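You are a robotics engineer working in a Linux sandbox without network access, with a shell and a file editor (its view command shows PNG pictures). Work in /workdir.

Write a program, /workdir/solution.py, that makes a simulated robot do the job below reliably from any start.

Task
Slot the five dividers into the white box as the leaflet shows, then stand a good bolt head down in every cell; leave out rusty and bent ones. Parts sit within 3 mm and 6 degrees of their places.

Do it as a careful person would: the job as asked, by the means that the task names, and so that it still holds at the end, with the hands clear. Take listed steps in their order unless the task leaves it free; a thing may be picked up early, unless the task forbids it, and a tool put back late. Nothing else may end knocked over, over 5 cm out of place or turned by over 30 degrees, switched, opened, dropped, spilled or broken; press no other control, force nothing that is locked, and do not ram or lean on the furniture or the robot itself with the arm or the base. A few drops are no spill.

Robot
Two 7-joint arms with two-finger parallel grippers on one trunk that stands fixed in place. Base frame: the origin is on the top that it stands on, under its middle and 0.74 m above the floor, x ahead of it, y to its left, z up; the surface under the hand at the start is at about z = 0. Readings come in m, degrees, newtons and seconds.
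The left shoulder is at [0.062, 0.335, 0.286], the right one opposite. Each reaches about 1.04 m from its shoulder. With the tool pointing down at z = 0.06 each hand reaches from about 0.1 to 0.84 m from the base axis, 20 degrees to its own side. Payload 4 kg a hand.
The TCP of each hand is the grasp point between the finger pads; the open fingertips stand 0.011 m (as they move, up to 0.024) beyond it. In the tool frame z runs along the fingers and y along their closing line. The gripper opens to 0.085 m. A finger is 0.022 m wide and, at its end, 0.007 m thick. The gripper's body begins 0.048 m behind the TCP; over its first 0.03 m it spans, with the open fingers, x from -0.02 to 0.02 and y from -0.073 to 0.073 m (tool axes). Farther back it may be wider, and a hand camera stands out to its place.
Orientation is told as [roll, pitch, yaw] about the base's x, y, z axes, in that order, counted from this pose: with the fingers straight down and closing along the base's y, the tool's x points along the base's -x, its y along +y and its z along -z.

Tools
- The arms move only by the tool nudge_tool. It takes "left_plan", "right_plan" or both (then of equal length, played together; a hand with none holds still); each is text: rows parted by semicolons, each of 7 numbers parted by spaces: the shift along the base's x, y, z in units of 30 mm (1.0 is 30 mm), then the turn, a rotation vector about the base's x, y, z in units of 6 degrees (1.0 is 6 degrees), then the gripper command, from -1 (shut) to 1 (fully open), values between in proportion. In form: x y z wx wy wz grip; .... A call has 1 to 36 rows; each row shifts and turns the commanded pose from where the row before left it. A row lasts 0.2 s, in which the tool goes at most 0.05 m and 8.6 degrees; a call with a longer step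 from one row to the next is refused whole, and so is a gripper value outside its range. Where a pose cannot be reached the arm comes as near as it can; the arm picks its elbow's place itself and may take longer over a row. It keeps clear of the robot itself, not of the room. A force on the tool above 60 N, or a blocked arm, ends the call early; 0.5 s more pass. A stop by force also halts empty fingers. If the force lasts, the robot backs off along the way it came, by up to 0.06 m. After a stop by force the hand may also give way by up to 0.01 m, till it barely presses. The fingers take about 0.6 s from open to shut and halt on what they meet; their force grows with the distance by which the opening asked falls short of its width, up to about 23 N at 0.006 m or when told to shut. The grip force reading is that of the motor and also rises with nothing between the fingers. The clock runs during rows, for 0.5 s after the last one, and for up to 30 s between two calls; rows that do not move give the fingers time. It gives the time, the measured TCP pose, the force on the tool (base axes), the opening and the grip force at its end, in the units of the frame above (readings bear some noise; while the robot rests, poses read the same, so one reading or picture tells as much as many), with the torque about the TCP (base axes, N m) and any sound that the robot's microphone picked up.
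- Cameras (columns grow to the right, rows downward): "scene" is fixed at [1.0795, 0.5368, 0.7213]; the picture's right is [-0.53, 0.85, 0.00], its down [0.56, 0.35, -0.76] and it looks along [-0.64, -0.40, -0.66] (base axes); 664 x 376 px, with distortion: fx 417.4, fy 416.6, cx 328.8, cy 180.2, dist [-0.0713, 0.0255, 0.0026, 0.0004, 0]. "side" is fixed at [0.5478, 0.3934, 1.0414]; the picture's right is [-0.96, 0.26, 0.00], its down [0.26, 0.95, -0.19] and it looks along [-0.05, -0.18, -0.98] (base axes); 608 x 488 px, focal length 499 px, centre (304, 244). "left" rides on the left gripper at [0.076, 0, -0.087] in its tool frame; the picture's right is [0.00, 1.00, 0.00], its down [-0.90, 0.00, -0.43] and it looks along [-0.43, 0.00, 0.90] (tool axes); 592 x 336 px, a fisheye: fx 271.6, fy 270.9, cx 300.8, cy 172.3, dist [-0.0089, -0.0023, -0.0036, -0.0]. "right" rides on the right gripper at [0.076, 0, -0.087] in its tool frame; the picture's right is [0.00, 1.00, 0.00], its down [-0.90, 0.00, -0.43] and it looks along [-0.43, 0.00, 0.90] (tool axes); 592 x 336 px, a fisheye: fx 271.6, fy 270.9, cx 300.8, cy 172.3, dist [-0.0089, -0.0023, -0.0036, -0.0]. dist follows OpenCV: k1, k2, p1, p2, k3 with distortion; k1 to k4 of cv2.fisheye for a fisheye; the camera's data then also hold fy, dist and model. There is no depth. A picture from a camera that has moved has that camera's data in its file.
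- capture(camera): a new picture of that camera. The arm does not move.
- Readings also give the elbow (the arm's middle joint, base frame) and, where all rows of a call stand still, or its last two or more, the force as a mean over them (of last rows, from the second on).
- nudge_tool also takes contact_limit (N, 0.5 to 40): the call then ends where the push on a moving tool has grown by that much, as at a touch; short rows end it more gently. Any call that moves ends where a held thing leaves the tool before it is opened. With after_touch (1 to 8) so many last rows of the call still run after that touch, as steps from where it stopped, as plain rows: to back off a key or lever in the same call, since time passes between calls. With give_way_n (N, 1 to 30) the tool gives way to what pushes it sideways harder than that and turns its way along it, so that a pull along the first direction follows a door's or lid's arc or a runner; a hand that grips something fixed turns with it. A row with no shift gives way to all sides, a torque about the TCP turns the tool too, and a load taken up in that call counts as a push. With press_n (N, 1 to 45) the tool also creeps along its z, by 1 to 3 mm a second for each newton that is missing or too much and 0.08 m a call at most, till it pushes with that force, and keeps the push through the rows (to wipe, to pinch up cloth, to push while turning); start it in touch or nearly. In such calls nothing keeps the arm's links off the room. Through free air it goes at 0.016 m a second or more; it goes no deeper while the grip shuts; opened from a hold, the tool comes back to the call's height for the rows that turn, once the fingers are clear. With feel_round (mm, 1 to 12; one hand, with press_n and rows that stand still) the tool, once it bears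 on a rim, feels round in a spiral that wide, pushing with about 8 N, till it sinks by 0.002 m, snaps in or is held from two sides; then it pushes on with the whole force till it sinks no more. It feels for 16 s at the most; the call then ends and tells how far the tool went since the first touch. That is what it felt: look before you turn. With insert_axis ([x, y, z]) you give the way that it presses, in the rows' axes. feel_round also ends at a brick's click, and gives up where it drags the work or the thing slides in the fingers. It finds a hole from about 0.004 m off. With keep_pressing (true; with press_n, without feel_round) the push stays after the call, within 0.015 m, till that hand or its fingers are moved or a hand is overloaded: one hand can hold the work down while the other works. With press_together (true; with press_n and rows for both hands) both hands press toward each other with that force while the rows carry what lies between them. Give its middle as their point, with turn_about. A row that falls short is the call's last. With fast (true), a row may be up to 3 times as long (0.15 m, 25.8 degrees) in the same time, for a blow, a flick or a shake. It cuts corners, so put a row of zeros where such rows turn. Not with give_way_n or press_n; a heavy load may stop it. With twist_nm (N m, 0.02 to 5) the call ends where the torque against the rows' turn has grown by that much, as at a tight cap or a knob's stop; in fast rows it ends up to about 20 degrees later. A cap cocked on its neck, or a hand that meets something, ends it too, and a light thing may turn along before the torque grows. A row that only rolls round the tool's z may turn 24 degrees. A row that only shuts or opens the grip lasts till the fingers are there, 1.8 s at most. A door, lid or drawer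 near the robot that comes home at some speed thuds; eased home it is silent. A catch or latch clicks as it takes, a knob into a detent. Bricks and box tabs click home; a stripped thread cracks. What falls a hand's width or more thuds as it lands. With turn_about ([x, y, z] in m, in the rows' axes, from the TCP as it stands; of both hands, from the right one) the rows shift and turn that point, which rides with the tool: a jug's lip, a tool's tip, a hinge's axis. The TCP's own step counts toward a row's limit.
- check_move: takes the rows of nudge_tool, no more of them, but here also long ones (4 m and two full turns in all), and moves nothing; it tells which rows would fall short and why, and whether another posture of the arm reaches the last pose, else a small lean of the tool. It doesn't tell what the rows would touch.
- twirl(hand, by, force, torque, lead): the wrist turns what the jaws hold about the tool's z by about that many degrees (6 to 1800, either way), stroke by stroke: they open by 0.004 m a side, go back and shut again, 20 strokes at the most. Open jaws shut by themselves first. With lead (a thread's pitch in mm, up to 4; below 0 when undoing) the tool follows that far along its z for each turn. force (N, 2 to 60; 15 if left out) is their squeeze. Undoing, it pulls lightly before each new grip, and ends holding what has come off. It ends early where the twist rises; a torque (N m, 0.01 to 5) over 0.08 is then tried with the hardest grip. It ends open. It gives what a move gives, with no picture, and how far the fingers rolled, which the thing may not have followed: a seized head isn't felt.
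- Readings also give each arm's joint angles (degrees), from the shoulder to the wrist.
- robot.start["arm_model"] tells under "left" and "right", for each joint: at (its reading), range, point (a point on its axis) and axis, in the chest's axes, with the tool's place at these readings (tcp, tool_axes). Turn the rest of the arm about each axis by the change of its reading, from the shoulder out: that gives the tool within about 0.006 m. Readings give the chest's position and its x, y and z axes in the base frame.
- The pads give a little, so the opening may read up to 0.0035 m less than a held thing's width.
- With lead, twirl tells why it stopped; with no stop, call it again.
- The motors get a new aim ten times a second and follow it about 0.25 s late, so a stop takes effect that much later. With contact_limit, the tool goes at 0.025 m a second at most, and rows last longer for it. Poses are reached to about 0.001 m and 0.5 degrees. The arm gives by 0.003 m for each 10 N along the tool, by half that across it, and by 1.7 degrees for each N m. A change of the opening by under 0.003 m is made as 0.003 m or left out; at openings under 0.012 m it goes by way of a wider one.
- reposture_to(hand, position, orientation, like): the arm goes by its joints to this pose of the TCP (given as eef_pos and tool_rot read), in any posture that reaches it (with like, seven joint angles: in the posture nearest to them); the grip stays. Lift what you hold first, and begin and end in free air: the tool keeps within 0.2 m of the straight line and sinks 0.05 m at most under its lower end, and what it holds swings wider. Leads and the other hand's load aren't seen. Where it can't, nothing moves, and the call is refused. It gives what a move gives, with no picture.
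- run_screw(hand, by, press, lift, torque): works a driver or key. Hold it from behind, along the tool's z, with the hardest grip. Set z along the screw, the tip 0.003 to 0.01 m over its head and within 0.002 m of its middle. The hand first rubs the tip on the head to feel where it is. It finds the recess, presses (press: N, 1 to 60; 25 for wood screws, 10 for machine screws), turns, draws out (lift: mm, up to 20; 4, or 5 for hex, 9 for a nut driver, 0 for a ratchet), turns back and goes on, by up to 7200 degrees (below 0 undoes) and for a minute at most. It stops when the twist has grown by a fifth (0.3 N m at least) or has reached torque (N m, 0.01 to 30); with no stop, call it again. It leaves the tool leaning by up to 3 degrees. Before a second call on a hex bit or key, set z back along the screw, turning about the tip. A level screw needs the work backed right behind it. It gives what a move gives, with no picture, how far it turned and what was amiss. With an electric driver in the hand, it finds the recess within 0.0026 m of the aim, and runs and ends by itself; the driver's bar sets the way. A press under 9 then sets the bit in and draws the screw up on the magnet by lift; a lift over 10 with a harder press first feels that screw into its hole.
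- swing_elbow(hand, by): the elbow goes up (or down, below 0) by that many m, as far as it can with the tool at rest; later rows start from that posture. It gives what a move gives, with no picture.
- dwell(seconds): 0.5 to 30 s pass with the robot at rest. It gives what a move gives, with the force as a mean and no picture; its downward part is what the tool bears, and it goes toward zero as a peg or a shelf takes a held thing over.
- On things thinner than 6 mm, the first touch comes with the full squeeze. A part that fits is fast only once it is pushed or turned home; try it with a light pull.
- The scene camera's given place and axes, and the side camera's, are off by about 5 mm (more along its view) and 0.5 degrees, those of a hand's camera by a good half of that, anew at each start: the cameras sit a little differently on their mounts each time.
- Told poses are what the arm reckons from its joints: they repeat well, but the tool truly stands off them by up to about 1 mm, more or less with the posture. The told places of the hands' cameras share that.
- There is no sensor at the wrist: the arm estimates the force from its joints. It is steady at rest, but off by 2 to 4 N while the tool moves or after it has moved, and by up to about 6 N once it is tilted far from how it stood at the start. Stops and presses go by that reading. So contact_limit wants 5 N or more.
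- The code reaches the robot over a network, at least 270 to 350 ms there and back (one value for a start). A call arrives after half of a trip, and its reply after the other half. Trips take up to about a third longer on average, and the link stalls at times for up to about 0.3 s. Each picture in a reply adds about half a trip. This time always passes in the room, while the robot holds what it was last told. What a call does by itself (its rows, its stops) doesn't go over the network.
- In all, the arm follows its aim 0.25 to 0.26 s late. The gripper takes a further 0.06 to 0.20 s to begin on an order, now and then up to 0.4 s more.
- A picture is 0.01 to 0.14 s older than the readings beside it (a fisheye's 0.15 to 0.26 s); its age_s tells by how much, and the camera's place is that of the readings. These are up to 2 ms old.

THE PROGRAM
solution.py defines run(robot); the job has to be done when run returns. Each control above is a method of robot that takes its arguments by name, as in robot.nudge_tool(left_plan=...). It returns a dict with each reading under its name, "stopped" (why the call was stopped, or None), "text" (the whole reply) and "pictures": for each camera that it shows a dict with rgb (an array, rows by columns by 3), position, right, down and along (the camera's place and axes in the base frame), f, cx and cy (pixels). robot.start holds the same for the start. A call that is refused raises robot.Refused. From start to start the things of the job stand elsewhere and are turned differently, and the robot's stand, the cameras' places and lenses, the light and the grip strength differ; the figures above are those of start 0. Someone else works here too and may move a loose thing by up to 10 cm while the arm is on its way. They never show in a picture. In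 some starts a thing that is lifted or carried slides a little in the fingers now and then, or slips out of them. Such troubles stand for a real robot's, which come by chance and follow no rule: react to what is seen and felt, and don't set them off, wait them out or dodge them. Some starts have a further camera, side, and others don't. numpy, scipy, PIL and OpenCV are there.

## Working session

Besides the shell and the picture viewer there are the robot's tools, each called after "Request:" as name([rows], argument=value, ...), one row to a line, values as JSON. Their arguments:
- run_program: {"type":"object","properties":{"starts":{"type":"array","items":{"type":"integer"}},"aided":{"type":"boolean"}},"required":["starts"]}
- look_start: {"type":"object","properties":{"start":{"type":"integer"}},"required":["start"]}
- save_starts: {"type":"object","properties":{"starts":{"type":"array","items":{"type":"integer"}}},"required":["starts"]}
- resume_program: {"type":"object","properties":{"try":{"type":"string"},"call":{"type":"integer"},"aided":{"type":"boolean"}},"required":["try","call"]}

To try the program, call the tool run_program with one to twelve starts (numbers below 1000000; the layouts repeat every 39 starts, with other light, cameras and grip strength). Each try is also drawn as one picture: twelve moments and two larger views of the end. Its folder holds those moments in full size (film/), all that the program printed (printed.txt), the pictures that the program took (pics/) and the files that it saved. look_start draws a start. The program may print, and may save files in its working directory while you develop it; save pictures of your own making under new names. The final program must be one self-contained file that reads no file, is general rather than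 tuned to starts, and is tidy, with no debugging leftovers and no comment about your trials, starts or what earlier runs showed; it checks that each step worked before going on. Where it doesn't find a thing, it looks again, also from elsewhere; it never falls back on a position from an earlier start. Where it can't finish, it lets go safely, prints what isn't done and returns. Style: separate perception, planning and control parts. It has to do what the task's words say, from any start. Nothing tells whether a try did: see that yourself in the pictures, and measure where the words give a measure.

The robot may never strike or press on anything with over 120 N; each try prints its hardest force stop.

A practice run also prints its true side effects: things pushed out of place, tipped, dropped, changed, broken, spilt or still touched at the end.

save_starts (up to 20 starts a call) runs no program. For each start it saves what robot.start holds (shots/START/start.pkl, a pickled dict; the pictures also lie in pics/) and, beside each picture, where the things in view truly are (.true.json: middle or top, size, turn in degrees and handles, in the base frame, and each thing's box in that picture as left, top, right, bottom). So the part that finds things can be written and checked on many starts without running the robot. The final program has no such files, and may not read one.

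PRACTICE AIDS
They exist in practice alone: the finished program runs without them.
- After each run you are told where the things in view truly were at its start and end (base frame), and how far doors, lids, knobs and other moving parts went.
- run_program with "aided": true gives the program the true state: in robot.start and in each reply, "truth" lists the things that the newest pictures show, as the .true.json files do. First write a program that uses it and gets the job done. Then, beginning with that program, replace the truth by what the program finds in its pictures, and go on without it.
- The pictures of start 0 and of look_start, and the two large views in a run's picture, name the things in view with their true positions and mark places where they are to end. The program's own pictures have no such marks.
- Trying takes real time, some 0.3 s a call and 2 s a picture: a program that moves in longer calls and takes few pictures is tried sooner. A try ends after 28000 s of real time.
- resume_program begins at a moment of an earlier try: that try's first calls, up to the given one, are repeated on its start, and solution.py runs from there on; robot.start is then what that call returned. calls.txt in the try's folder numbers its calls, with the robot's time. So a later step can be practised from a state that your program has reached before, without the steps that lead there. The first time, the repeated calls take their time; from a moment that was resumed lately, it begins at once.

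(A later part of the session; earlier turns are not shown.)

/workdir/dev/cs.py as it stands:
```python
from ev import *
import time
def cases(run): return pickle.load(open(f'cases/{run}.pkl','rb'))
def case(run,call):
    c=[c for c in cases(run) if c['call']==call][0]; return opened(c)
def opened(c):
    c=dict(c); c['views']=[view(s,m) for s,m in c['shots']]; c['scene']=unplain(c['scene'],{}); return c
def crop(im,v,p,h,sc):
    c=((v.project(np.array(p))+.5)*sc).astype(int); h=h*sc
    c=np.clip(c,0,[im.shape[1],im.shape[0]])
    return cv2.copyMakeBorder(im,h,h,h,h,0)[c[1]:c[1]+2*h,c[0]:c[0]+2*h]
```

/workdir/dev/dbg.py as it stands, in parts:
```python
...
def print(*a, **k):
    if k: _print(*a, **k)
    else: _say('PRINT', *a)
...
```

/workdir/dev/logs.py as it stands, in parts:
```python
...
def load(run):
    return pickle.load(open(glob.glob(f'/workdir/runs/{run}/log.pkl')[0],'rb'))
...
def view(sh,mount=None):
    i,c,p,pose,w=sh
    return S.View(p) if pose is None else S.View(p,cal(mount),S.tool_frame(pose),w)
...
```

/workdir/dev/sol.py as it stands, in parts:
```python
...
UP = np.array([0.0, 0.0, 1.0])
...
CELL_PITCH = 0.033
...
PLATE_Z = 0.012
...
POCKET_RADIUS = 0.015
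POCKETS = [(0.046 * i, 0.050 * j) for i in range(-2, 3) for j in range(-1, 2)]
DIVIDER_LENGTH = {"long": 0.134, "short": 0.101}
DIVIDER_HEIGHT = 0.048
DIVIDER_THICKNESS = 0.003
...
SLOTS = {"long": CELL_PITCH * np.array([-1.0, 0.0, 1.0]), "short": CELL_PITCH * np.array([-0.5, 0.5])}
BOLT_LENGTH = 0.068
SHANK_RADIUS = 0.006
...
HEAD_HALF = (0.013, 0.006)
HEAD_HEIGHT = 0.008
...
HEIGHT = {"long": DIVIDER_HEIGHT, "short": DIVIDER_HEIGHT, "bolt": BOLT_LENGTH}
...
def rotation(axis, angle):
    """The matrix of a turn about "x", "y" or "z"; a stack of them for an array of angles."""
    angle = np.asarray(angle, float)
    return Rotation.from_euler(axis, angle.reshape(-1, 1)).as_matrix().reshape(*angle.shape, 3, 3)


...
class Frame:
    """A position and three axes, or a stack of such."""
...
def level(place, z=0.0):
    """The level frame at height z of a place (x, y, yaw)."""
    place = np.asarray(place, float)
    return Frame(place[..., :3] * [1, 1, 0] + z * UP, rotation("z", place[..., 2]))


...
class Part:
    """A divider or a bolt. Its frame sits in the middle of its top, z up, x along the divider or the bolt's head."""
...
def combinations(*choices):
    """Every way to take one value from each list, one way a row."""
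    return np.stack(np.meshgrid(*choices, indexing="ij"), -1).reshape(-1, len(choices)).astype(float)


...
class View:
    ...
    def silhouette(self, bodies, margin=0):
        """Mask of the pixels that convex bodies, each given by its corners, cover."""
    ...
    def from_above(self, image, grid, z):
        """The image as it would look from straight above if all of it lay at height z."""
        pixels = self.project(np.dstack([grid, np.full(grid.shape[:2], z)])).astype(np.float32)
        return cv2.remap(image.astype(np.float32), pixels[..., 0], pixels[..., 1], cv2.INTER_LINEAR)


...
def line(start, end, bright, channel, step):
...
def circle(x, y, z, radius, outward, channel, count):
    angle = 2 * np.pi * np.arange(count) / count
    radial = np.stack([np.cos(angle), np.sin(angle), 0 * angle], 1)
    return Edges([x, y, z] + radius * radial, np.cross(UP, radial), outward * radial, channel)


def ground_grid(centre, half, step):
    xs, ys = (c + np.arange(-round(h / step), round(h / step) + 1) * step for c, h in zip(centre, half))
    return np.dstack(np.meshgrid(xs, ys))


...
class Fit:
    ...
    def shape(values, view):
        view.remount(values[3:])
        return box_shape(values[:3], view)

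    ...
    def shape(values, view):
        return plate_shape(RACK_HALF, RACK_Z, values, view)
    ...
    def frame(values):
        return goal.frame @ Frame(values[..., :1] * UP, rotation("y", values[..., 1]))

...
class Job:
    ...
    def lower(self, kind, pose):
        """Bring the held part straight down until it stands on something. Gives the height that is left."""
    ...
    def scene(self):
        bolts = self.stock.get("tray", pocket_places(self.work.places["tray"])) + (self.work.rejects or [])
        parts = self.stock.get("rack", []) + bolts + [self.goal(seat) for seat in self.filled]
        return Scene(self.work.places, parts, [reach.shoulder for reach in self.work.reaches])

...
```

View /workdir/view/a.png

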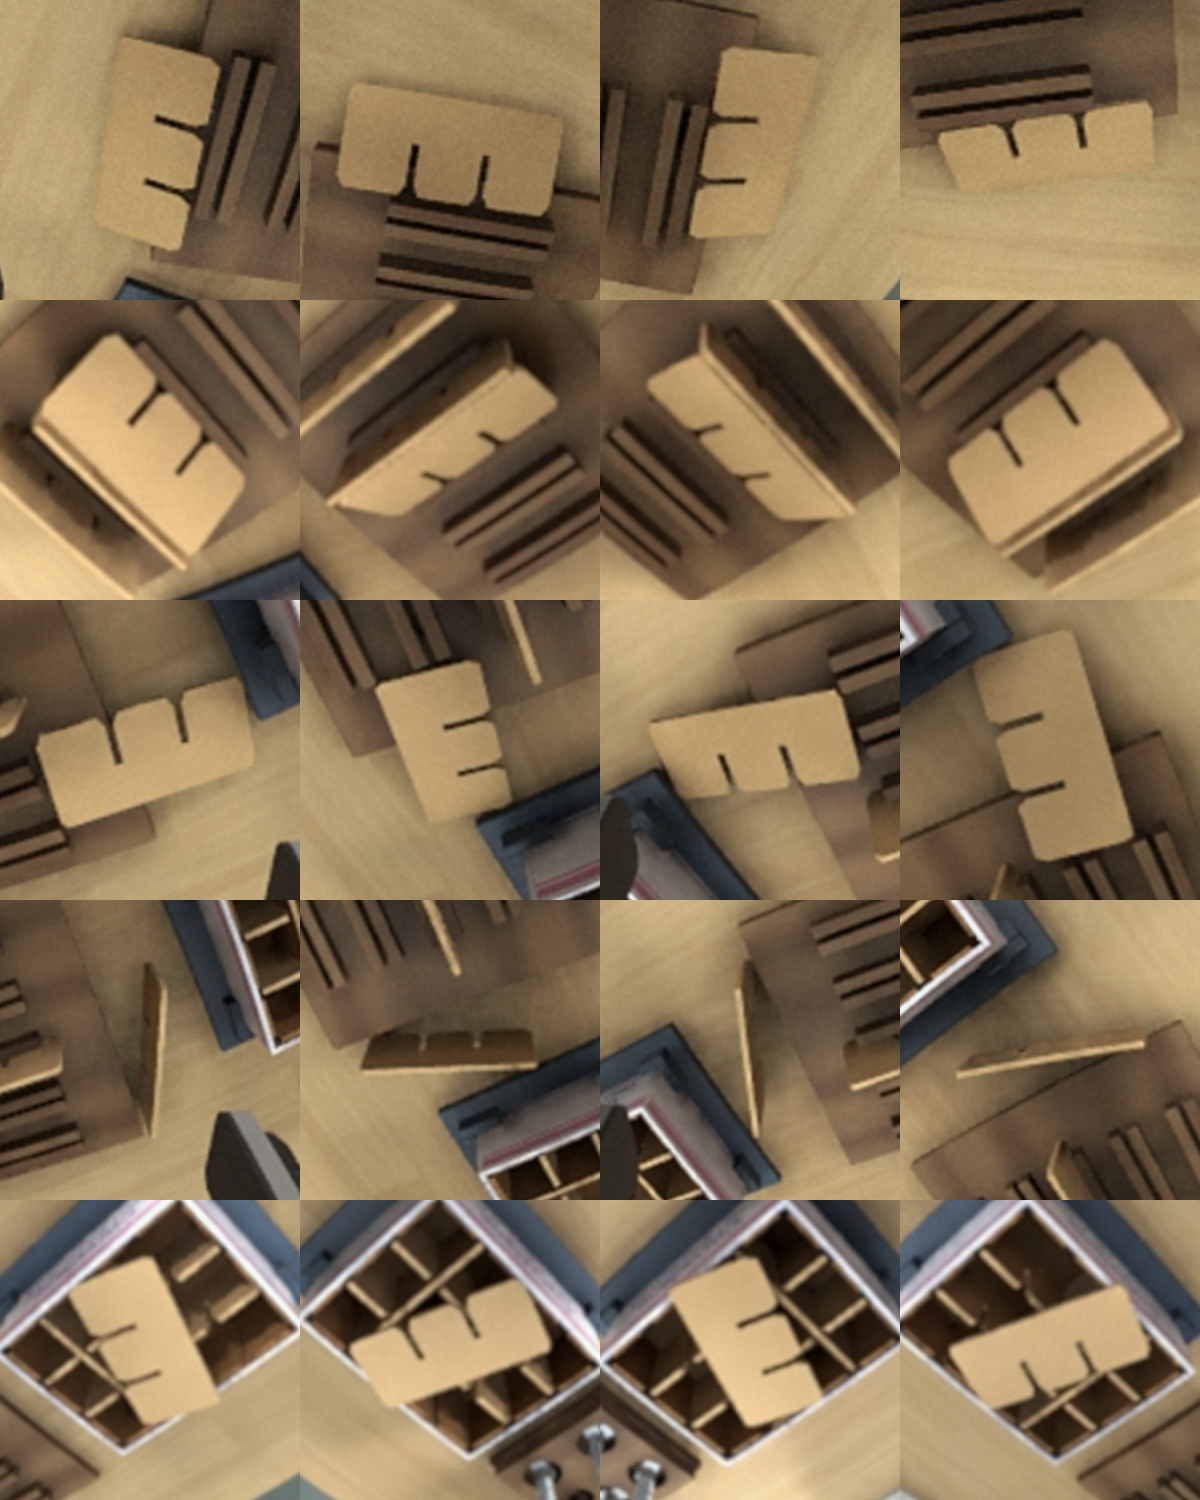

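```bash
cd /workdir; sed -n '/^\[111\]/,/^\[160\]/p' runs/011_start27/log.txt | cut -c1-220 | head -40; echo; sed -n '/^\[120\]/,/^\[156\]/p' runs/011_start29/log.txt | cut -c1-160 | grep -v SHORT| head -24; echo;  sed -n '/^\[412\]/,/^\[431\]/p' runs/011_start28/log.txt | cut -c1-200; cd dev; python3 - <<'EOF'
from ev import *
L=load('011_start29')
for i in (143,144,146,147,148):
    r=L[i][2]; print(i,L[i][0],[l for l in r['text'].split('\n') if 'short' in l.lower() and 'divider' not in l][:2], r.get('right_eef_pos'),r.get('right_tool_rot'),r.get('right_joint angles'))
L=load('011_start28')
for i in range(413,430):
    r=L[i][2]
    if 'left_eef_pos' in r: print(i,list(L[i][1])[0],r['left_eef_pos'],r['left_tool_rot'],r['left_grip_width'],'|',r['right_eef_pos'],r['right_tool_rot'],r['right_grip_width'],r['right_wrist_force'])
EOF
```

```text
[111]   find_stray short 0.09 merit 0.66 [668.  232.6   9.3] tilt 91 x [ 0.96 -0.2   0.22] z [ 0.21  0.98 -0.02] TRUE short divider [0.668, 0.232, 0.011] yaw 167.0 tilt 89
[111]   plan_rescue left [ 636.14  239.69   21.39    1.14    2.61 -192.08] 0.048 grasp [[603.0, 185.0, 176.0, -44.0, 7.0, -353.0], [557.0, 149.0, 198.0, -44.0, -7.0, -187.0]]
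[111] PRINT Picking up a fallen part near the rack.
[121]   calibrate_camera [ 1.57 -1.97 -7.68 -0.33  0.28  0.05] [1. 1.] [0.89 0.94 0.9 ]
[121]   accept box True [0.5251, 0.1702, 0.0093] [1. 1.] [448 398]
[126]   feel [ 0.24 -0.11  0.29  0.24  0.01 -0.36] [-0.4, 0.7, 2.1] 0.0605
[127]   pinch left 0.0482 [-0.6, 0.9, 4.2] [-0.06 -0.01 -0.81  0.14  0.01 -0.06]
[131]   feel [-0.34 -0.77  0.52 -0.11 -0.04 -0.2 ] [-1.6, 0.1, 0.4] 0.0335
[132]   pinch right 0.0032 [-1.5, 1.8, 1.6] [-0.04 -0.97 -0.08  0.09 -0.34 -0.6 ]
[135]   hand_over done 0.0032
[138]   accept box True [0.5252, 0.1701, 0.0071] [0.99 1.  ] [95 83]
[140] STOP stopped in row 7 (right hand): the force on the tool changed by as muc [0.5255, 0.1497, 0.0856] [0.3, 0.3, 3.0] 0.0029 t 330.8
[140]   feel [ -0.19  -0.42 -15.85   0.     0.    -0.29] [0.3, 0.3, 3.0] 0.0029
[140] PRINT The short divider at (+0, +0) mm from the box's middle caught on its way in.
[143]   accept box True [0.5256, 0.17, 0.0004] [0.99 1.  ] [95 83]
[147] STOP stopped in row 7 (right hand): the force on the tool changed by as muc [0.5254, 0.1512, 0.0855] [-0.9, -1.0, 1.0] 0.0029 t 341.7
[147]   feel [  0.26   0.42 -15.75  -0.1    0.    -0.28] [-0.9, -1.0, 1.0] 0.0029
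[147] PRINT The short divider at (+0, +0) mm from the box's middle caught on its way in.
[150]   accept box True [0.5254, 0.1711, 0.0025] [1. 1.] [95 83]
[155] STOP stopped in row 7 (right hand): the force on the tool changed by as muc [0.5254, 0.1484, 0.0854] [1.1, 2.1, 1.8] 0.0029 t 354.0
[155]   feel [  0.04  -0.68 -15.65  -0.2   -0.5    0.05] [1.1, 2.1, 1.8] 0.0029
[155] PRINT The short divider at (+0, +0) mm from the box's middle caught on its way in.
[156] PRINT Trouble: the short divider at (+0, +0) mm from the box's middle does not go in
[157] SHORT clock: 358.5 left_eef_pos: [0.385, 0.3964, 0.3808] left_tool_rot: [-0.1, 0.2, -169.3] left_wrist_force: [0.3, 0.4, 0.8] left_moment: [-0.17, 0.05, -0.16] left_grip_width: 0.0601 left_finger_force: 0.0
[158] SHORT clock: 360.0 left_eef_pos: [0.385, 0.3964, 0.3809] left_tool_rot: [-0.1, 0.2, -169.3] left_wrist_force: [0.2, 0.4, 0.7] left_moment: [-0.16, 0.04, -0.16] left_grip_width: 0.0601 left_finger_force: 0.1
[158]   feel [151.47  37.59 -71.85  -0.4   -0.5  -29.52] [-0.1, 0.7, 0.3] 0.0029
[161]   accept box True [0.5258, 0.1692, 0.0015] [1. 1.] [82 58]
[161]   find_seated_divider None
[163]   accept box True [0.5259, 0.1694, 0.001] [1. 1.] [83 60]
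[163]   find_seated_divider None
[169]   accept rack True [0.7567, 0.1769, 3.0547] [0.94 0.53] [100 120]
[169]   find_racked_dividers ['short']
[169]   survey rack left 1
[177]   find_stray short 0.2 merit 0.09 [701.1 258.3 160. ] tilt 6 x [-0.98 -0.22  0.01] z [-0.01  0.1   0.99] TRUE short divider [0.658, 0.21, 0.024] yaw 66.0 tilt 0
[186]   find_stray short 0.2 merit 0.13 [348.5  87.5  72.4] tilt 90 x [-0.   -0.16  0.99] z [-1. -0. -0.] TRUE bright long bolt [0.325, 0.115, 0.046] yaw 156.0 tilt 0
[195]   find_stray short 0.2 merit 0.12 [235.9  93.9 112.4] tilt 0 x [-1.  0. -0.] z [-0.    0.01  1.  ] TRUE bright long bolt [0.233, 0.114, 0.046] yaw 161.0 tilt 0
[197]   accept box True [0.526, 0.1694, 0.0087] [1. 1.] [112  91]
[197]   find_seated_divider None
[199]   accept box True [0.5255, 0.1696, 0.0093] [1. 1.] [108 111]
[199]   find_seated_divider None

[120]   find_stray short 0.09 merit 1.37 [743.5 143.5  27.6] tilt 92 x [-0.99  0.11  0.  ] z [-0.11 -0.99 -0.03] TRUE short divider [0.743, 0.144, 0.027] yaw 17
[120]   plan_rescue left [ 711.17  146.53   46.94   -1.91   -0.12 -186.58] 0.048 grasp [[626.0, 184.0, 184.0, 45.0, 0.0, -180.0], [676.0, 147.0, 193.0, -45.0, 0
[120] PRINT Picking up a fallen part near the rack.
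[130]   calibrate_camera [ 0.35  0.4   0.74 -0.11 -0.04 -0.14] [1. 1.] [0.97 0.98 0.95]
[130]   accept box True [0.5246, 0.1692, -0.0083] [1. 1.] [448 464]
[135]   feel [-0.43 -0.07  0.14  0.09  0.28 -0.06] [-0.6, -1.0, 0.0] 0.0605
[136]   pinch left 0.048 [-0.6, -1.1, 0.2] [-0.53 -0.07 -0.16  0.09  0.28 -0.06]
[142]   feel [ 0.49  0.06 -0.27  0.1   0.    0.  ] [0.5, -0.9, 1.0] 0.0335
[143]   pinch right 0.0031 [0.2, 0.4, 0.4] [ 0.29  0.06  0.03 -0.2  -0.1  -0.1 ]
[146]   hand_over done 0.0031
[149]   accept box True [0.5232, 0.1701, -0.0096] [0.94 0.89] [49 27]
[151]   feel [-108.29   28.67 -106.9    27.7    -1.2    55.25] [-0.5, 0.1, 0.9] 0.0028
[151] PRINT The short divider at (-33, +0) mm from the box's middle caught on its way in.
[153]   accept box True [0.5238, 0.1699, -0.0087] [1. 1.] [73 50]
[155] STOP stopped in row 9 (right hand): the force on the tool changed by as muc [0.5249, 0.1803, 0.119] [1.5, -0.7, -0.4] 0.0028 t 342.3
[155]   feel [-33.96  10.34 -49.     8.6   -1.1   17.4 ] [1.5, -0.7, -0.4] 0.0028
[155] PRINT The short divider at (-33, +0) mm from the box's middle caught on its way in.
[158]   accept box True [0.5241, 0.1681, 0.0004] [1. 1.] [73 44]
[160] STOP stopped in row 6 (right hand): the force on the tool changed by as muc [0.4912, 0.1885, 0.0945] [0.7, 0.2, -0.7] 0.0028 t 350.5
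[160]   feel [ -0.06  -4.89 -24.5   -0.6   -0.7   -0.27] [0.7, 0.2, -0.7] 0.0028
[160] PRINT The short divider at (-33, +0) mm from the box's middle caught on its way in.
[161] PRINT Trouble: the short divider at (-33, +0) mm from the box's middle does not go in
[163]   feel [253.54  34.37 -72.8   -0.9   -1.2  -41.5 ] [0.4, 0.4, 0.8] 0.0028
[166]   accept box True [0.5244, 0.1685, -0.0014] [0.93 0.96] [94 97]

[412]   find_stray bolt 0.09 merit 0.81 [264.1 271.8  29.9] tilt 96 x [ 0.38  0.17 -0.91] z [-0.58  0.81 -0.1 ] TRUE bright long bolt [0.264, 0.272, 0.03] yaw -142.0 tilt 90
[412]   plan_rescue left [267.7  270.06  49.46  -5.79   4.41 -55.14] 0.012 grasp [[317.0, 152.0, 181.0, -0.0, 50.0, -270.0], [317.0, 102.0, 198.0, -46.0, -23.0, -200.0]]
[412] PRINT Picking up a fallen part near the tray.
[419]   feel [-0.3  -0.04 -0.54 -0.09  0.31  0.07] [0.9, 0.5, 2.6] 0.024
[420]   pinch left 0.0115 [0.9, 0.3, 1.8] [-0.3  -0.04 -0.54 -0.09  0.41  0.07]
[422] SHORT clock: 852.7 left_eef_pos: [0.2967, 0.2027, 0.1864] left_tool_rot: [-2.3, 30.0, -177.0] left_wrist_force: [-0.2, 1.0, -0.3] left_moment: [-0.02, -0.18, 0.0] left_grip_width: 0.0115 left_fi
[424]   feel [-1.29  0.57  0.54 -0.2  -0.12  0.24] [1.5, -1.5, -0.8] 0.0343
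[428] PRINT Trouble: the fingers did not close on the part
[431] STOP stopped in row 16 (left hand): the force on the tool changed by as muc [0.2724, 0.2514, 0.0497] [0.2, 0.3, 2.0] 0.0115 t 881.3
143 nudge_tool [] [0.6758, 0.1469, 0.1933] [-44.8, 0.1, -179.9] [16.9, 61.4, -17.8, 44.8, -29.4, 58.9, -11.0]
144 nudge_tool [] [0.6756, 0.1469, 0.1936] [-45.1, 0.1, 180.0] [16.7, 61.3, -18.0, 45.2, -29.6, 58.6, -10.9]
146 nudge_tool [] [0.6755, 0.147, 0.1935] [-45.1, 0.1, 180.0] [16.8, 61.3, -18.0, 45.2, -29.6, 58.6, -10.9]
147 nudge_tool ['right hand out of reach, approached as far as the arm can: row 6 (row 6: joint 4 at its end (1 is at the shoulder); short by 0.008 m and 5.0 degrees)'] [0.6241, 0.1575, 0.1926] [-32.5, 0.3, -155.5] [27.7, 76.0, -12.1, 2.3, -20.8, 97.7, -9.3]
148 nudge_tool ['right hand out of reach, approached as far as the arm can: row 2 (row 2: joint 4 at its end (1 is at the shoulder); short by 0.01 m and 6.0 degrees)'] [0.617, 0.1578, 0.1906] [-31.4, 0.5, -153.2] [28.4, 76.0, -11.6, 2.1, -20.3, 98.6, -7.7]
413 right_plan [0.3823, 0.3942, 0.3808] [-0.1, -0.2, -169.4] 0.0139 | [0.3714, -0.3445, 0.3802] [-0.4, 0.2, -171.2] 0.0848 [0.9, 0.2, -1.5]
414 right_plan [0.3823, 0.3942, 0.3808] [-0.1, -0.2, -169.4] 0.0139 | [0.3835, -0.3947, 0.3799] [0.0, 0.0, 169.4] 0.0848 [0.3, -0.9, -0.9]
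415 left_plan [0.4209, 0.0308, 0.3802] [0.0, 0.0, 139.6] 0.0139 | [0.3833, -0.3947, 0.3799] [0.1, 0.0, 169.4] 0.0848 [0.6, -0.8, -1.0]
416 left_plan [0.2707, 0.2691, 0.0743] [-6.0, 4.5, -55.2] 0.024 | [0.3834, -0.3946, 0.38] [0.1, 0.0, 169.4] 0.0848 [0.2, -0.9, -1.1]
417 left_plan [0.2709, 0.269, 0.0745] [-6.0, 4.5, -55.2] 0.024 | [0.3834, -0.3946, 0.3799] [0.1, 0.0, 169.4] 0.0848 [0.4, -0.7, -1.0]
418 left_plan [0.2709, 0.2699, 0.0747] [-5.7, 4.1, -55.2] 0.024 | [0.3834, -0.3946, 0.3799] [0.1, 0.0, 169.4] 0.0848 [0.5, -1.0, -0.9]
419 left_plan [0.268, 0.2701, 0.05] [-5.7, 4.1, -55.2] 0.024 | [0.3834, -0.3946, 0.3799] [0.1, 0.0, 169.4] 0.0848 [0.6, -1.1, -1.1]
420 left_plan [0.268, 0.2701, 0.05] [-5.7, 4.0, -55.2] 0.0115 | [0.3834, -0.3946, 0.3799] [0.1, 0.0, 169.4] 0.0848 [0.5, -0.7, -0.9]
421 left_plan [0.2672, 0.2706, 0.1901] [-5.6, 4.1, -55.2] 0.0115 | [0.3834, -0.3946, 0.3799] [0.1, 0.0, 169.4] 0.0848 [0.6, -0.8, -0.9]
422 left_plan [0.2967, 0.2027, 0.1864] [-2.3, 30.0, -177.0] 0.0115 | [0.3834, -0.3946, 0.3799] [0.1, 0.0, 169.4] 0.0848 [0.6, -0.8, -1.1]
423 right_plan [0.2966, 0.2027, 0.1861] [-2.3, 30.0, -177.0] 0.0115 | [0.3175, 0.0835, 0.2133] [-45.7, -22.4, 159.4] 0.0343 [1.2, -0.1, -0.8]
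424 right_plan [0.2966, 0.2025, 0.1862] [-2.3, 30.0, -177.0] 0.0115 | [0.3184, 0.1019, 0.1971] [-45.7, -22.4, 159.4] 0.0343 [1.5, -1.5, -0.8]
425 right_plan [0.2966, 0.2025, 0.1862] [-2.3, 30.0, -177.0] 0.0115 | [0.3172, 0.1021, 0.1974] [-46.2, -22.4, 159.6] 0.0 [1.5, -1.2, -1.1]
426 right_plan [0.2966, 0.2026, 0.1862] [-2.3, 30.0, -177.0] 0.0115 | [0.3172, 0.1021, 0.1973] [-46.2, -22.4, 159.6] 0.034 [1.7, -1.3, -0.9]
427 right_plan [0.2966, 0.2025, 0.1862] [-2.3, 30.0, -177.0] 0.0115 | [0.3169, 0.0248, 0.2616] [-45.8, -22.4, 159.3] 0.034 [1.0, 0.7, 0.0]
428 right_plan [0.2966, 0.2025, 0.1862] [-2.3, 30.0, -177.0] 0.0115 | [0.3838, -0.3945, 0.3797] [-0.3, 0.3, 169.4] 0.034 [0.1, -0.3, 0.1]
429 left_plan [0.2969, 0.2022, 0.1893] [-2.3, 30.0, -177.0] 0.0115 | [0.3837, -0.3942, 0.3796] [-0.3, 0.3, 169.4] 0.034 [0.3, -0.4, 0.1]
```

```bash
cd /workdir/dev; python3 - <<'EOF'
from ev import *
import glob,collections
for run in sorted(glob.glob('/workdir/runs/011*')):
    L=load(os.path.basename(run))
    for i,(n,k,r) in enumerate(L):
        t=[l for l in r.get('text','').split('\n') if 'out of reach' in l]
        if t:
            h='left' if 'left' in t[0] else 'right'; print(run[-7:],i,t[0][55:230],r[h+'_joint angles'])
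L=load('011_start28'); print(L[422][2]['text']); print(list(L[422][2]))
print(L[0][2]['arm_model']['left'])
EOF
```

```text
start27 157 an: row 4 (row 4: joint 4 at its end (1 is at the shoulder); short by 0.022 m and 4.0 degrees) [38.9, 77.0, -8.4, 1.6, 3.8, 92.4, 27.4]
start27 158 an: row 2 (row 2: joint 4 at its end (1 is at the shoulder); short by 0.011 m and 2.0 degrees) [38.8, 77.3, -8.3, 1.2, 3.8, 92.0, 26.7]
start28 405 an: row 2 (row 2: the arm would meet the other arm; short by 0.004 m and 5.0 degrees) [61.8, 44.1, -37.1, 64.3, 25.6, 79.2, 62.1]
start28 407 an: row 1 (row 1: the arm would meet the other arm; short by 0.007 m and 4.0 degrees) [61.7, 44.1, -37.1, 64.4, 25.6, 79.2, 62.1]
start28 409 an: row 1 (row 1: the arm would meet the other arm; short by 0.017 m and 1.0 degrees) [61.7, 44.1, -37.1, 64.4, 25.6, 79.2, 62.1]
start28 422 n: row 21 (row 21: joint 4 at its end (1 is at the shoulder); short by 0.003 m and 6.0 degrees) [35.3, -2.0, -23.9, 145.1, 50.9, 35.3, -105.1]
start28 504 an: row 8 (row 8: the arm would meet the other arm; short by 0.01 m and 7.0 degrees) [59.3, 49.3, -40.4, 54.9, 29.1, 84.3, 37.5]
start28 550 an: row 7 (row 7: the arm would meet the other arm; short by 0.007 m and 5.0 degrees) [67.0, 45.5, -20.5, 55.3, 14.9, 81.3, 43.9]
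start28 607 an: row 6 (row 6: the arm would meet the other arm; short by 0.005 m and 4.0 degrees) [67.7, 45.7, -18.7, 54.6, 13.1, 81.6, 44.3]
start28 664 an: row 6 (row 6: the arm would meet the other arm; short by 0.01 m and 7.0 degrees) [69.8, 45.5, -13.7, 53.9, 9.8, 81.7, 47.3]
start28 721 an: row 5 (row 5: the arm would meet the other arm; short by 0.007 m and 5.0 degrees) [75.8, 44.6, 1.6, 54.1, -1.2, 81.4, 54.6]
start28 778 an: row 4 (row 4: the arm would meet the other arm; short by 0.003 m and 2.0 degrees) [83.6, 45.9, 19.6, 53.3, -13.9, 82.7, 60.9]
start29 147 an: row 6 (row 6: joint 4 at its end (1 is at the shoulder); short by 0.008 m and 5.0 degrees) [27.7, 76.0, -12.1, 2.3, -20.8, 97.7, -9.3]
start29 148 an: row 2 (row 2: joint 4 at its end (1 is at the shoulder); short by 0.01 m and 6.0 degrees) [28.4, 76.0, -11.6, 2.1, -20.3, 98.6, -7.7]
start29 150 an: row 2 (row 2: joint 4 at its end (1 is at the shoulder); short by 0.011 m and 6.0 degrees) [29.1, 75.9, -11.1, 2.4, -19.7, 99.3, -5.7]
start29 151 an: row 3 (row 3: joint 4 at its end (1 is at the shoulder); short by 0.008 m and 4.0 degrees) [30.6, 76.2, -7.3, 2.2, -21.0, 100.7, -2.0]
start29 152 an: row 2 (row 2: joint 4 at its end (1 is at the shoulder); short by 0.004 m and 3.0 degrees) [32.4, 75.8, -0.7, 2.4, -25.1, 102.0, 1.6]
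start29 154 an: row 3 (row 3: joint 4 at its end (1 is at the shoulder); short by 0.004 m and 3.0 degrees) [36.0, 75.9, 13.9, 1.4, -34.2, 104.9, 8.6]
start29 162 an: row 3 (row 3: joint 4 at its end (1 is at the shoulder); short by 0.025 m and 4.0 degrees) [47.4, 75.3, 27.6, 3.3, -27.4, 100.6, 33.5]
start29 163 an: row 2 (row 2: joint 4 at its end (1 is at the shoulder); short by 0.011 m and 2.0 degrees) [47.1, 75.8, 29.1, 2.2, -28.7, 100.7, 32.6]
clock: 852.7
left_eef_pos: [0.2967, 0.2027, 0.1864]
left_tool_rot: [-2.3, 30.0, -177.0]
left_wrist_force: [-0.2, 1.0, -0.3]
left_moment: [-0.02, -0.18, 0.0]
left_grip_width: 0.0115
left_finger_force: 40.7
left_joint angles: [35.3, -2.0, -23.9, 145.1, 50.9, 35.3, -105.1]
left_elbow: [0.049, 0.3451, 0.7059]
left hand out of reach, approached as far as the arm can: row 21 (row 21: joint 4 at its end (1 is at the shoulder); short by 0.003 m and 6.0 degrees)
right_eef_pos: [0.3834, -0.3946, 0.3799]
right_tool_rot: [0.1, 0.0, 169.4]
right_wrist_force: [0.6, -0.8, -1.1]
right_moment: [-0.05, 0.01, -0.01]
right_grip_width: 0.0848
right_finger_force: 0.2
right_joint angles: [-15.2, 2.3, -4.0, 90.8, 0.2, 87.0, 0.7]
right_elbow: [0.0739, -0.3398, 0.7061]
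left joints allow a turn about the tool's z of: [280.0, -70.0]
chest position: [-0.0003, -0.0, 0.2858]
chest axes: [[1.0, 0.0, 0.0], [0.0, 1.0, 0.0], [0.0, 0.0, 1.0]]
['stopped', 'text', 'clock', 'left_eef_pos', 'left_tool_rot', 'left_wrist_force', 'left_moment', 'left_grip_width', 'left_finger_force', 'left_joint angles', 'left_elbow', 'left hand out of reach, approached as far as the arm can', 'right_eef_pos', 'right_tool_rot', 'right_wrist_force', 'right_moment', 'right_grip_width', 'right_finger_force', 'right_joint angles', 'right_elbow', "left joints allow a turn about the tool's z of", 'chest position', 'chest axes', 'truth', 'pictures']
{'at': [31.24, 30.81, 66.89, 85.27, -28.4, 82.56, -143.63], 'range': [[-175.0, 175.0], [-126.0, 126.0], [-175.0, 175.0], [2.0, 145.0], [-175.0, 175.0], [-117.0, 117.0], [-175.0, 175.0]], 'point': [[0.06, 0.33, -0.1283], [0.0628, 0.3346, 0.0], [0.1582, 0.2842, 0.1807], [0.2534, 0.2235, 0.3584], [0.4229, 0.3413, 0.3284], [0.5076, 0.4034, 0.3147], [0.5077, 0.4031, 0.1472]], 'axis': [[0.0, 0.0, -1.0], [0.5186, 0.855, 0.0], [0.4379, -0.2656, 0.8589], [-0.4719, 0.7453, 0.4711], [0.7987, 0.5876, -0.1295], [-0.5926, 0.8055, -0.0005], [0.0003, -0.0005, -1.0]], 'slides': [False, False, False, False, False, False, False], 'tcp': [0.5078, 0.4031, 0.0052], 'tool_axes': [[-1.0, 0.0004, -0.0003], [0.0004, 1.0, -0.0005], [0.0003, -0.0005, -1.0]]}
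```

```bash
cd /workdir/dev; python3 -c "
import cv2,numpy,scipy;print(cv2.__version__,numpy.__version__,scipy.__version__);print(cv2.createLineSegmentDetector())"; cat > det.py <<'EOF'
from sol import *
from itertools import permutations
CFG=dict(c=6.0, fill={'bolt':0.5,'long':0.4,'short':0.4}, fl=0.2)

def ridges(corners, across, step):
    """Rows (point, way along, normals of the two faces that meet there) for the edges round both faces of a plate."""
    rows = []
    for start, end in corners:
        edge = line(start, end, across, "", step)
        outward = np.cross(edge.along, across)
        rows += [np.stack([edge.points + side * across, edge.along, outward, side * edge.bright], 1) for side in (-0.5, 0.5)]
    return rows

@cache
def wireframe(kind):
    def plate(half, top, height, across, step):
        a, b, c, d = [(*(s * np.array(half)), z) for s, z in ((-1, top), (1, top), (1, top - height), (-1, top - height))]
        return [(a, b), (b, c), (c, d), (d, a)], np.array(across)
    if kind == "bolt":
        rows=[]
        top = HEAD_HEIGHT - BOLT_LENGTH
        rows += ridges(*plate((HEAD_HALF[0], 0), top, HEAD_HEIGHT, (0, 2 * HEAD_HALF[1], 0), 0), 0.005)
        s,ac=plate((0, HEAD_HALF[1]), top, HEAD_HEIGHT, (-2 * HEAD_HALF[0], 0, 0), 0)
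        rows += ridges(s[::2], ac, 0.005)
        n=12
        for turn in 2*np.pi*np.arange(n)/n:
            r,n1,n2=(rotation("z",turn+k*np.pi/n)[:,0] for k in (0,-1,1))
            e=line(SHANK_RADIUS*r-0.002*UP,SHANK_RADIUS*r+(top+0.002)*UP,n1,"",0.006)
            rows.append(np.stack([e.points,e.along,e.bright,0*e.bright+n2],1))
            rows.append(np.array([[0.0055*r,np.cross(UP,r),r,UP]]))
        inside=np.vstack([combinations([0],[0],np.linspace(-0.004,-0.056,8)),combinations((-0.009,0,0.009),[0],[-0.064])])
    else:
        half=DIVIDER_LENGTH[kind]/2
        sides,across=plate((half,0),0,DIVIDER_HEIGHT,(0,DIVIDER_THICKNESS,0),0)
        z=0 if kind=="long" else -DIVIDER_HEIGHT/2
        for x in SLOTS[kind]:
            sides+=[((x-0.0017,0,z-0.002),(x-0.0017,0,z-0.022)),((x+0.0017,0,z-0.022),(x+0.0017,0,z-0.002))]
        rows=ridges(sides,across,0.011)
        xs=np.r_[SLOTS[kind]-CELL_PITCH/2,SLOTS[kind][-1]+CELL_PITCH/2]
        inside=combinations(np.r_[xs-0.006,xs+0.006],[0],np.linspace(-0.007,-0.041,4))
    rows=np.vstack(rows); rows[:,0]+=HEIGHT[kind]/2*UP
    return rows.astype(np.float32), (inside+HEIGHT[kind]/2*UP).astype(np.float32)

class Sight:
    def __init__(self, view, kind, scene, centre, half, step):
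        self.eye=view.position.astype(np.float32); self.step=step
        grid=ground_grid(centre[:2],(half,half),step); self.low=grid[0,0].astype(np.float32)
        self.seen=cv2.erode(view.from_above(view.clear,grid,0),np.ones((5,5)))>0.99
        rgb=view.from_above(cv2.GaussianBlur(view.rgb,(0,0),0.6),grid,0)
        self.rgb=rgb
        light=100*np.log(rgb+20); self.light=light
        gx,gy=(cv2.Sobel(light,cv2.CV_32F,dx,1-dx)/8*0.001/step for dx in (1,0))
        g=((gx+1j*gy)**2).mean(-1); size=np.abs(g)
        self.way=self.seen*g/(size+CFG['c']**2)
        red,green,blue=np.moveaxis(rgb,2,0)
        grey=(blue+5)/(red+5)
        if kind=="bolt":
            k=np.ones((round(0.03/step),)*2)
            stands_out=grey-cv2.morphologyEx(np.minimum(grey,1.2),cv2.MORPH_OPEN,k)
            fill=np.clip(np.min([(stands_out-0.1)/0.08,(1.3-grey)/0.1,(blue-45)/20],0),-1,1)
            known=view.silhouette([b.outline for b in scene.upright],1)
            fill=np.where(view.from_above(known,grid,0)>0.5,0,fill)
        else:
            fill=-np.maximum(np.clip((grey-0.72)/0.1,0,1),np.clip(2*cv2.blur(size/(size+CFG['c']**2),(5,5)),0,1))
        self.fill=(fill*self.seen).astype(np.float32)
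        self.blur(0.002)
    def blur(self,sigma):
        s=sigma/self.step
        w=np.dstack([self.way.real,self.way.imag]).astype(np.float32)
        w=cv2.GaussianBlur(w,(0,0),s)*np.hypot(1,sigma/0.0015)
        self.field=(w[...,0]-1j*w[...,1]).astype(np.complex64)
    def pixel(self,points):
        flat=self.eye[:2]+(points[...,:2]-self.eye[:2])*(self.eye[2]/(self.eye[2]-points[...,2:]))
        i=np.clip(np.rint((flat-self.low)/self.step).astype(np.int32),0,len(self.fill)-1)
        return i[...,1],i[...,0]
    def along(self,points,ways):
        d=ways[...,:2]+(points[...,:2]-self.eye[:2])*(ways[...,2:]/(self.eye[2]-points[...,2:]))
        d=d[...,0]+1j*d[...,1]
        return np.minimum(-(self.field[self.pixel(points)]*d*d).real/(np.abs(d)**2+0.01),1)
    def segments(self):
        found=cv2.createLineSegmentDetector().detect(np.clip(self.light[...,1]-310,0,255).astype(np.uint8))[0].reshape(-1,2,2)
        found=found[np.linalg.norm(found[:,1]-found[:,0],axis=1)*self.step>0.022]
        found=found[self.seen[tuple(found.mean(1).astype(int).T[::-1])]]
        return np.dstack([self.low+self.step*found,np.zeros((len(found),2))])

def line_seeds(sights,kind,centre,half,random,count=40000):
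    segs=[s.segments() for s in sights]; out=[]
    for (a,A),(b,B) in permutations(zip(sights,segs),2):
        normal=np.cross(B[:,0]-b.eye,B[:,1]-b.eye); rays=A-a.eye
        t=(normal@(b.eye-a.eye))/(rays@normal.T+1e-12)
        ends=a.eye+np.einsum("ikj,ikc->ijkc",t,rays).reshape(-1,2,3)
        ok=((ends[...,2]>-0.003)&(ends[...,2]<0.125)).all(1)&(np.abs(ends.mean(1)[:,:2]-centre[:2])<half).all(1)
        out.append(ends[ok])
    ends=np.vstack(out); way=ends[:,1]-ends[:,0]; length=np.linalg.norm(way,axis=1); way/=length[:,None]
    pts=ends[:,:1]+np.linspace(0.05,0.95,8)[:,None]*(ends[:,1:]-ends[:,:1])
    sup=np.sort([s.along(pts,way[:,None]).mean(1) for s in sights],0)[1:].mean(0).clip(0)*(length<DIVIDER_LENGTH[kind]+0.015)
    w=sup**6*np.minimum(length,0.1)**2+1e-20
    k=random.choice(len(ends),count,p=w/w.sum())
    x=way[k]; y=np.cross(x,random.normal(size=(count,3))); y/=np.linalg.norm(y,axis=1,keepdims=True)
    axes=np.stack([x,y,np.cross(x,y)],-1)
    slack=np.abs(DIVIDER_LENGTH[kind]-0.005-length[k])/2
    off=np.c_[slack*random.uniform(-1.5,1.5,count).clip(-1,1),np.zeros(count),random.choice([-1,1],count)*DIVIDER_HEIGHT/2]
    return Frame(ends[k].mean(1),axes)@Frame(off,np.eye(3))

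def colour_seeds(sights,centre,half,random,count=40000):
    pts=random.uniform([*centre[:2]-half,0.003],[*centre[:2]+half,0.1],(1000000,3)).astype(np.float32)
    w=np.mean([s.fill[s.pixel(pts)] for s in sights],0).clip(0).astype(float)**4+1e-12
    return Frame(pts[random.choice(len(pts),count,p=w/w.sum())].astype(float),Rotation.random(count,random).as_matrix())

def heights(scene,centre,half,step=0.001):
    grid=ground_grid(centre[:2],(half,half),step); low=grid[0,0]; H=np.zeros(grid.shape[:2],np.float32)
    def paint(points,z):
        cv2.fillConvexPoly(H,cv2.convexHull(np.rint((points[:,:2]-low)/step).astype(np.int32)),float(z))
    for b in sorted(scene.plates,key=lambda b:b.frame.origin[2]): paint(b.outline,b.frame.origin[2])
    for x,y in POCKETS: paint(level(scene.places["tray"]).points(circle(x,y,0,POCKET_RADIUS,1,"",16).points),PLATE_Z)
    for b in sorted(scene.upright,key=lambda b:b.frame.origin[2]): paint(b.outline,b.frame.origin[2])
    lo,hi=cv2.erode(H,np.ones((3,3))),cv2.dilate(H,np.ones((5,5)))
    def at(points):
        i=np.clip(np.rint((points[...,:2]-low)/step).astype(np.int32),0,len(H)-1)
        return lo[i[...,1],i[...,0]],hi[i[...,1],i[...,0]]
    return at

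def find_stray(views,kind,scene,centre,half,step,info=None):
    step=0.001 if half>0.1 else 0.0007
    sights=[Sight(v,kind,scene,centre,half+0.13,step) for v in views]
    rows,inside=wireframe(kind); ground=heights(scene,centre,half+0.08)
    points,ways,first,second=np.moveaxis(rows,1,0)
    def terms(frames):
        frames=Frame(frames.origin.astype(np.float32),frames.axes.astype(np.float32))
        T=np.swapaxes(frames.axes,1,2)
        P,W,I=points@T+frames.origin[:,None],ways@T,inside@T+frames.origin[:,None]
        e,f=0,0
        for s in sights:
            eye=np.einsum("fij,fi->fj",frames.axes,s.eye-frames.origin)
            rim=(eye@first.T>(points*first).sum(1))!=(eye@second.T>(points*second).sum(1))
            which=np.nonzero(rim)[0]
            e=e+np.bincount(which,s.along(P[rim],W[rim]),len(eye))/np.maximum(rim.sum(1),1)
            facing=1 if kind=="bolt" else np.clip(np.abs(eye[:,1])/np.linalg.norm(eye,axis=1)*4-0.6,0,1)
            f=f+facing*s.fill[s.pixel(I)].mean(1)
        lo,hi=ground(P)
        sunk=np.clip((lo-P[...,2]-0.002)/0.004,0,1).mean(1)
        afloat=np.clip(((P[...,2]-hi).min(1)-0.003)/0.015,0,1)
        return e/len(sights),CFG['fill'][kind]*f/len(sights),-sunk,-CFG['fl']*afloat
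    def merits(frames):
        return np.concatenate([sum(terms(frames[i:i+4000])) for i in range(0,len(frames.origin),4000)])
    random=np.random.default_rng(0)
    frames=colour_seeds(sights,centre,half,random,20000) if kind=="bolt" else line_seeds(sights,kind,centre,half,random)
    flips=Rotation.from_rotvec(np.pi*np.vstack([np.zeros((9,3)),np.eye(3)])).as_matrix()
    N=3000; spread=[0.3,0.3,0.7] if kind=='bolt' else [0.3,0.1,0.1]
    for size,parents in zip(np.geomspace(1,0.04,14),np.geomspace(600,10,14).astype(int)):
        for s in sights: s.blur(0.0006+0.0014*size)
        best=np.argsort(-merits(frames))[:parents]
        change=random.normal(size=(N,6))*size*(np.arange(N)[:,None]>=parents)*random.uniform(0.2,1,(N,1))
        turns=Rotation.from_rotvec(change[:,3:]*spread).as_matrix()
        turns[parents:]=turns[parents:]@random.choice(flips,N-parents)
        frames=frames[np.resize(best,N)]@Frame(0.008*change[:,:3],turns)
    final=merits(frames); k=final.argmax()
    if info is not None: info.update(terms=[float(t[0]) for t in terms(frames[k:k+1])],sights=sights,merits=merits,fterms=terms)
    return Part(kind,frames[k]@level((0,0,0),HEIGHT[kind]/2)),float(final[k])
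EOF
cat > t42.py <<'EOF'
from cs import *
import det,sys
SET=[('011_start22',[90,98,108,179,187]),('011_start23',[115,123,132]),('011_start25',[80,88,172]),('011_start26',[41,49,58]),('011_start27',[103,111,177,186]),('011_start29',[112,120,182,191]),
 ('011_start24',[235,372,494,554,584,646,673,755,763]),('011_start28',[228,283,404,412,445,461,480,505,551])]
def one(c):
    info={}; t=time.time(); p,m=det.find_stray(c['views'],c['kind'],c['scene'],c['centre'],c['half'],0,info)
    T=[t_ for t_ in c['truth'] if np.abs(np.array(t_['centre'])[:2]-c['centre'][:2]).max()<c['half']]
    d=min(T,key=lambda t:np.linalg.norm(p.middle-t['centre'])) if T else None
    tilt=np.degrees(np.arccos(p.frame.axes[2,2]))
    print(c['run'][4:],c['call'],c['kind'],c['half'],'%.1fs'%(time.time()-t),'m %.2f'%m,np.round(info['terms'],2).tolist(),'at',(p.middle*1e3).round().tolist(),'tilt %.0f'%tilt,'| none' if d is None else f"| err {np.linalg.norm(p.middle-d['centre'])*1e3:.1f} tilt {d['tilt']}",flush=True)
    return p,m,info
if __name__=='__main__':
    for run,calls in SET:
        cs=cases(run)
        if len(sys.argv)>1 and (cs[0]['kind']=='bolt')!=(sys.argv[1]=='bolt'): continue
        for call in calls: one(opened(min(cs,key=lambda c:abs(c['call']-call))))
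EOF
export OMP_NUM_THREADS=1; (python3 t42.py div > o1.txt 2>&1 &) ; python3 t42.py bolt; sleep 45; cat o1.txt
```

```text
4.12.0 2.3.5 1.16.1
< cv2.LineSegmentDetector 0x7f8ad99a17f0>
start24 235 bolt 0.2 2.7s m 0.67 [0.41, 0.29, -0.02, -0.0] at [492.0, -221.0, 30.0] tilt 95 | none
start24 372 bolt 0.2 3.1s m 0.48 [0.34, 0.14, -0.0, -0.0] at [464.0, -210.0, 39.0] tilt 91 | none
start24 494 bolt 0.2 2.6s m 0.68 [0.25, 0.43, -0.0, -0.0] at [388.0, 170.0, 5.0] tilt 92 | err 1.7 tilt 90
start24 554 bolt 0.2 2.8s m 0.76 [0.26, 0.5, -0.0, -0.0] at [389.0, 169.0, 7.0] tilt 94 | err 2.6 tilt 90
start24 584 bolt 0.2 2.6s m 0.72 [0.27, 0.45, -0.0, -0.0] at [388.0, 169.0, 7.0] tilt 97 | err 2.1 tilt 90
start24 646 bolt 0.2 2.6s m 0.83 [0.44, 0.39, -0.0, -0.0] at [474.0, -216.0, 34.0] tilt 92 | none
start24 673 bolt 0.2 2.8s m 0.74 [0.27, 0.47, -0.0, -0.0] at [388.0, 170.0, 4.0] tilt 91 | err 2.1 tilt 90
start24 755 bolt 0.2 2.8s m 0.76 [0.28, 0.48, -0.0, -0.0] at [388.0, 170.0, 7.0] tilt 95 | err 1.4 tilt 90
start24 763 bolt 0.09 2.7s m 0.83 [0.33, 0.5, -0.0, -0.0] at [387.0, 171.0, 5.0] tilt 92 | err 1.0 tilt 90
start28 228 bolt 0.2 3.2s m 0.68 [0.3, 0.38, -0.0, -0.0] at [255.0, -56.0, 19.0] tilt 87 | none
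start28 283 bolt 0.2 3.2s m 0.73 [0.24, 0.49, -0.0, -0.0] at [249.0, -49.0, 18.0] tilt 87 | err 212.4 tilt 0
start28 404 bolt 0.2 2.7s m 1.04 [0.57, 0.47, -0.0, -0.0] at [264.0, 272.0, 30.0] tilt 91 | err 0.2 tilt 90
start28 412 bolt 0.09 2.8s m 1.13 [0.63, 0.5, -0.0, -0.0] at [264.0, 271.0, 31.0] tilt 90 | err 1.3 tilt 90
start28 445 bolt 0.2 2.8s m 1.02 [0.52, 0.5, -0.01, -0.0] at [269.0, 253.0, 31.0] tilt 82 | err 1.0 tilt 83
start28 461 bolt 0.2 2.6s m 0.75 [0.25, 0.5, -0.0, -0.0] at [251.0, -50.0, 19.0] tilt 85 | none
start28 480 bolt 0.2 2.6s m 0.71 [0.43, 0.38, -0.1, -0.0] at [580.0, -134.0, 29.0] tilt 99 | none
start28 505 bolt 0.2 2.7s m 1.05 [0.55, 0.5, -0.01, -0.0] at [270.0, 253.0, 31.0] tilt 81 | err 1.0 tilt 83
start28 551 bolt 0.2 2.8s m 1.04 [0.55, 0.5, -0.01, -0.0] at [269.0, 253.0, 31.0] tilt 80 | err 1.0 tilt 83
start22 90 short 0.2 2.6s m 0.46 [0.53, -0.07, -0.0, -0.0] at [530.0, -106.0, 48.0] tilt 2 | err 2.3 tilt 0
start22 98 short 0.2 2.6s m 0.46 [0.61, -0.15, -0.0, -0.0] at [471.0, 33.0, 61.0] tilt 91 | err 153.0 tilt 0
start22 108 short 0.2 2.6s m 0.40 [0.41, -0.01, -0.0, -0.0] at [531.0, 93.0, 85.0] tilt 20 | none
start22 179 short 0.2 2.9s m 0.50 [0.5, -0.01, -0.0, -0.0] at [564.0, -95.0, 12.0] tilt 113 | err 1.6 tilt 109
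start22 187 short 0.09 2.5s m 0.60 [0.61, -0.02, -0.0, -0.0] at [564.0, -95.0, 11.0] tilt 113 | err 0.6 tilt 109
start23 115 short 0.2 2.7s m 0.47 [0.62, -0.14, -0.0, -0.0] at [595.0, 166.0, 84.0] tilt 5 | err 110.7 tilt 0
start23 123 short 0.2 2.7s m 0.46 [0.63, -0.17, -0.0, -0.0] at [481.0, 169.0, 61.0] tilt 90 | err 218.1 tilt 0
start23 132 short 0.2 2.7s m 0.38 [0.45, -0.07, -0.0, -0.0] at [482.0, 169.0, 62.0] tilt 94 | none
start25 80 short 0.2 2.5s m 0.58 [0.62, -0.02, -0.02, -0.0] at [533.0, -186.0, 37.0] tilt 57 | err 2.0 tilt 52
start25 88 short 0.09 3.2s m 0.72 [0.77, -0.02, -0.02, -0.0] at [532.0, -187.0, 38.0] tilt 55 | err 1.7 tilt 52
start25 172 short 0.2 2.5s m 0.58 [0.62, -0.02, -0.02, -0.0] at [535.0, -186.0, 38.0] tilt 55 | err 1.4 tilt 52
start26 41 long 0.2 3.6s m 0.39 [0.39, -0.0, -0.0, -0.0] at [744.0, 105.0, 83.0] tilt 4 | err 102.0 tilt 9
start26 49 long 0.2 3.2s m 0.47 [0.55, -0.06, -0.01, -0.0] at [527.0, 215.0, 38.0] tilt 16 | err 149.9 tilt 9
start26 58 long 0.2 3.0s m 0.25 [0.26, -0.0, -0.0, -0.0] at [524.0, 133.0, 84.0] tilt 37 | none
start27 103 short 0.2 2.8s m 0.69 [0.69, -0.01, -0.0, -0.0] at [668.0, 233.0, 11.0] tilt 88 | err 0.9 tilt 89
start27 111 short 0.09 2.4s m 0.74 [0.76, -0.01, -0.0, -0.0] at [668.0, 233.0, 11.0] tilt 87 | err 0.7 tilt 89
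start27 177 short 0.2 2.5s m 0.46 [0.55, -0.09, -0.0, -0.0] at [600.0, 166.0, 89.0] tilt 15 | err 97.3 tilt 0
start27 186 short 0.2 2.6s m 0.52 [0.53, -0.01, -0.0, -0.0] at [528.0, 228.0, 85.0] tilt 166 | err 144.9 tilt 0
start29 112 short 0.2 2.6s m 0.86 [0.86, -0.0, -0.0, -0.0] at [744.0, 143.0, 26.0] tilt 90 | err 1.7 tilt 90
start29 120 short 0.09 2.3s m 0.91 [0.92, -0.0, -0.0, -0.0] at [744.0, 143.0, 27.0] tilt 91 | err 1.1 tilt 90
start29 182 short 0.2 2.5s m 0.44 [0.62, -0.17, -0.0, -0.0] at [566.0, 169.0, 64.0] tilt 89 | none
start29 191 short 0.2 2.6s m 0.72 [0.72, -0.0, -0.0, -0.0] at [527.0, 172.0, 65.0] tilt 90 | err 0.7 tilt 90
```

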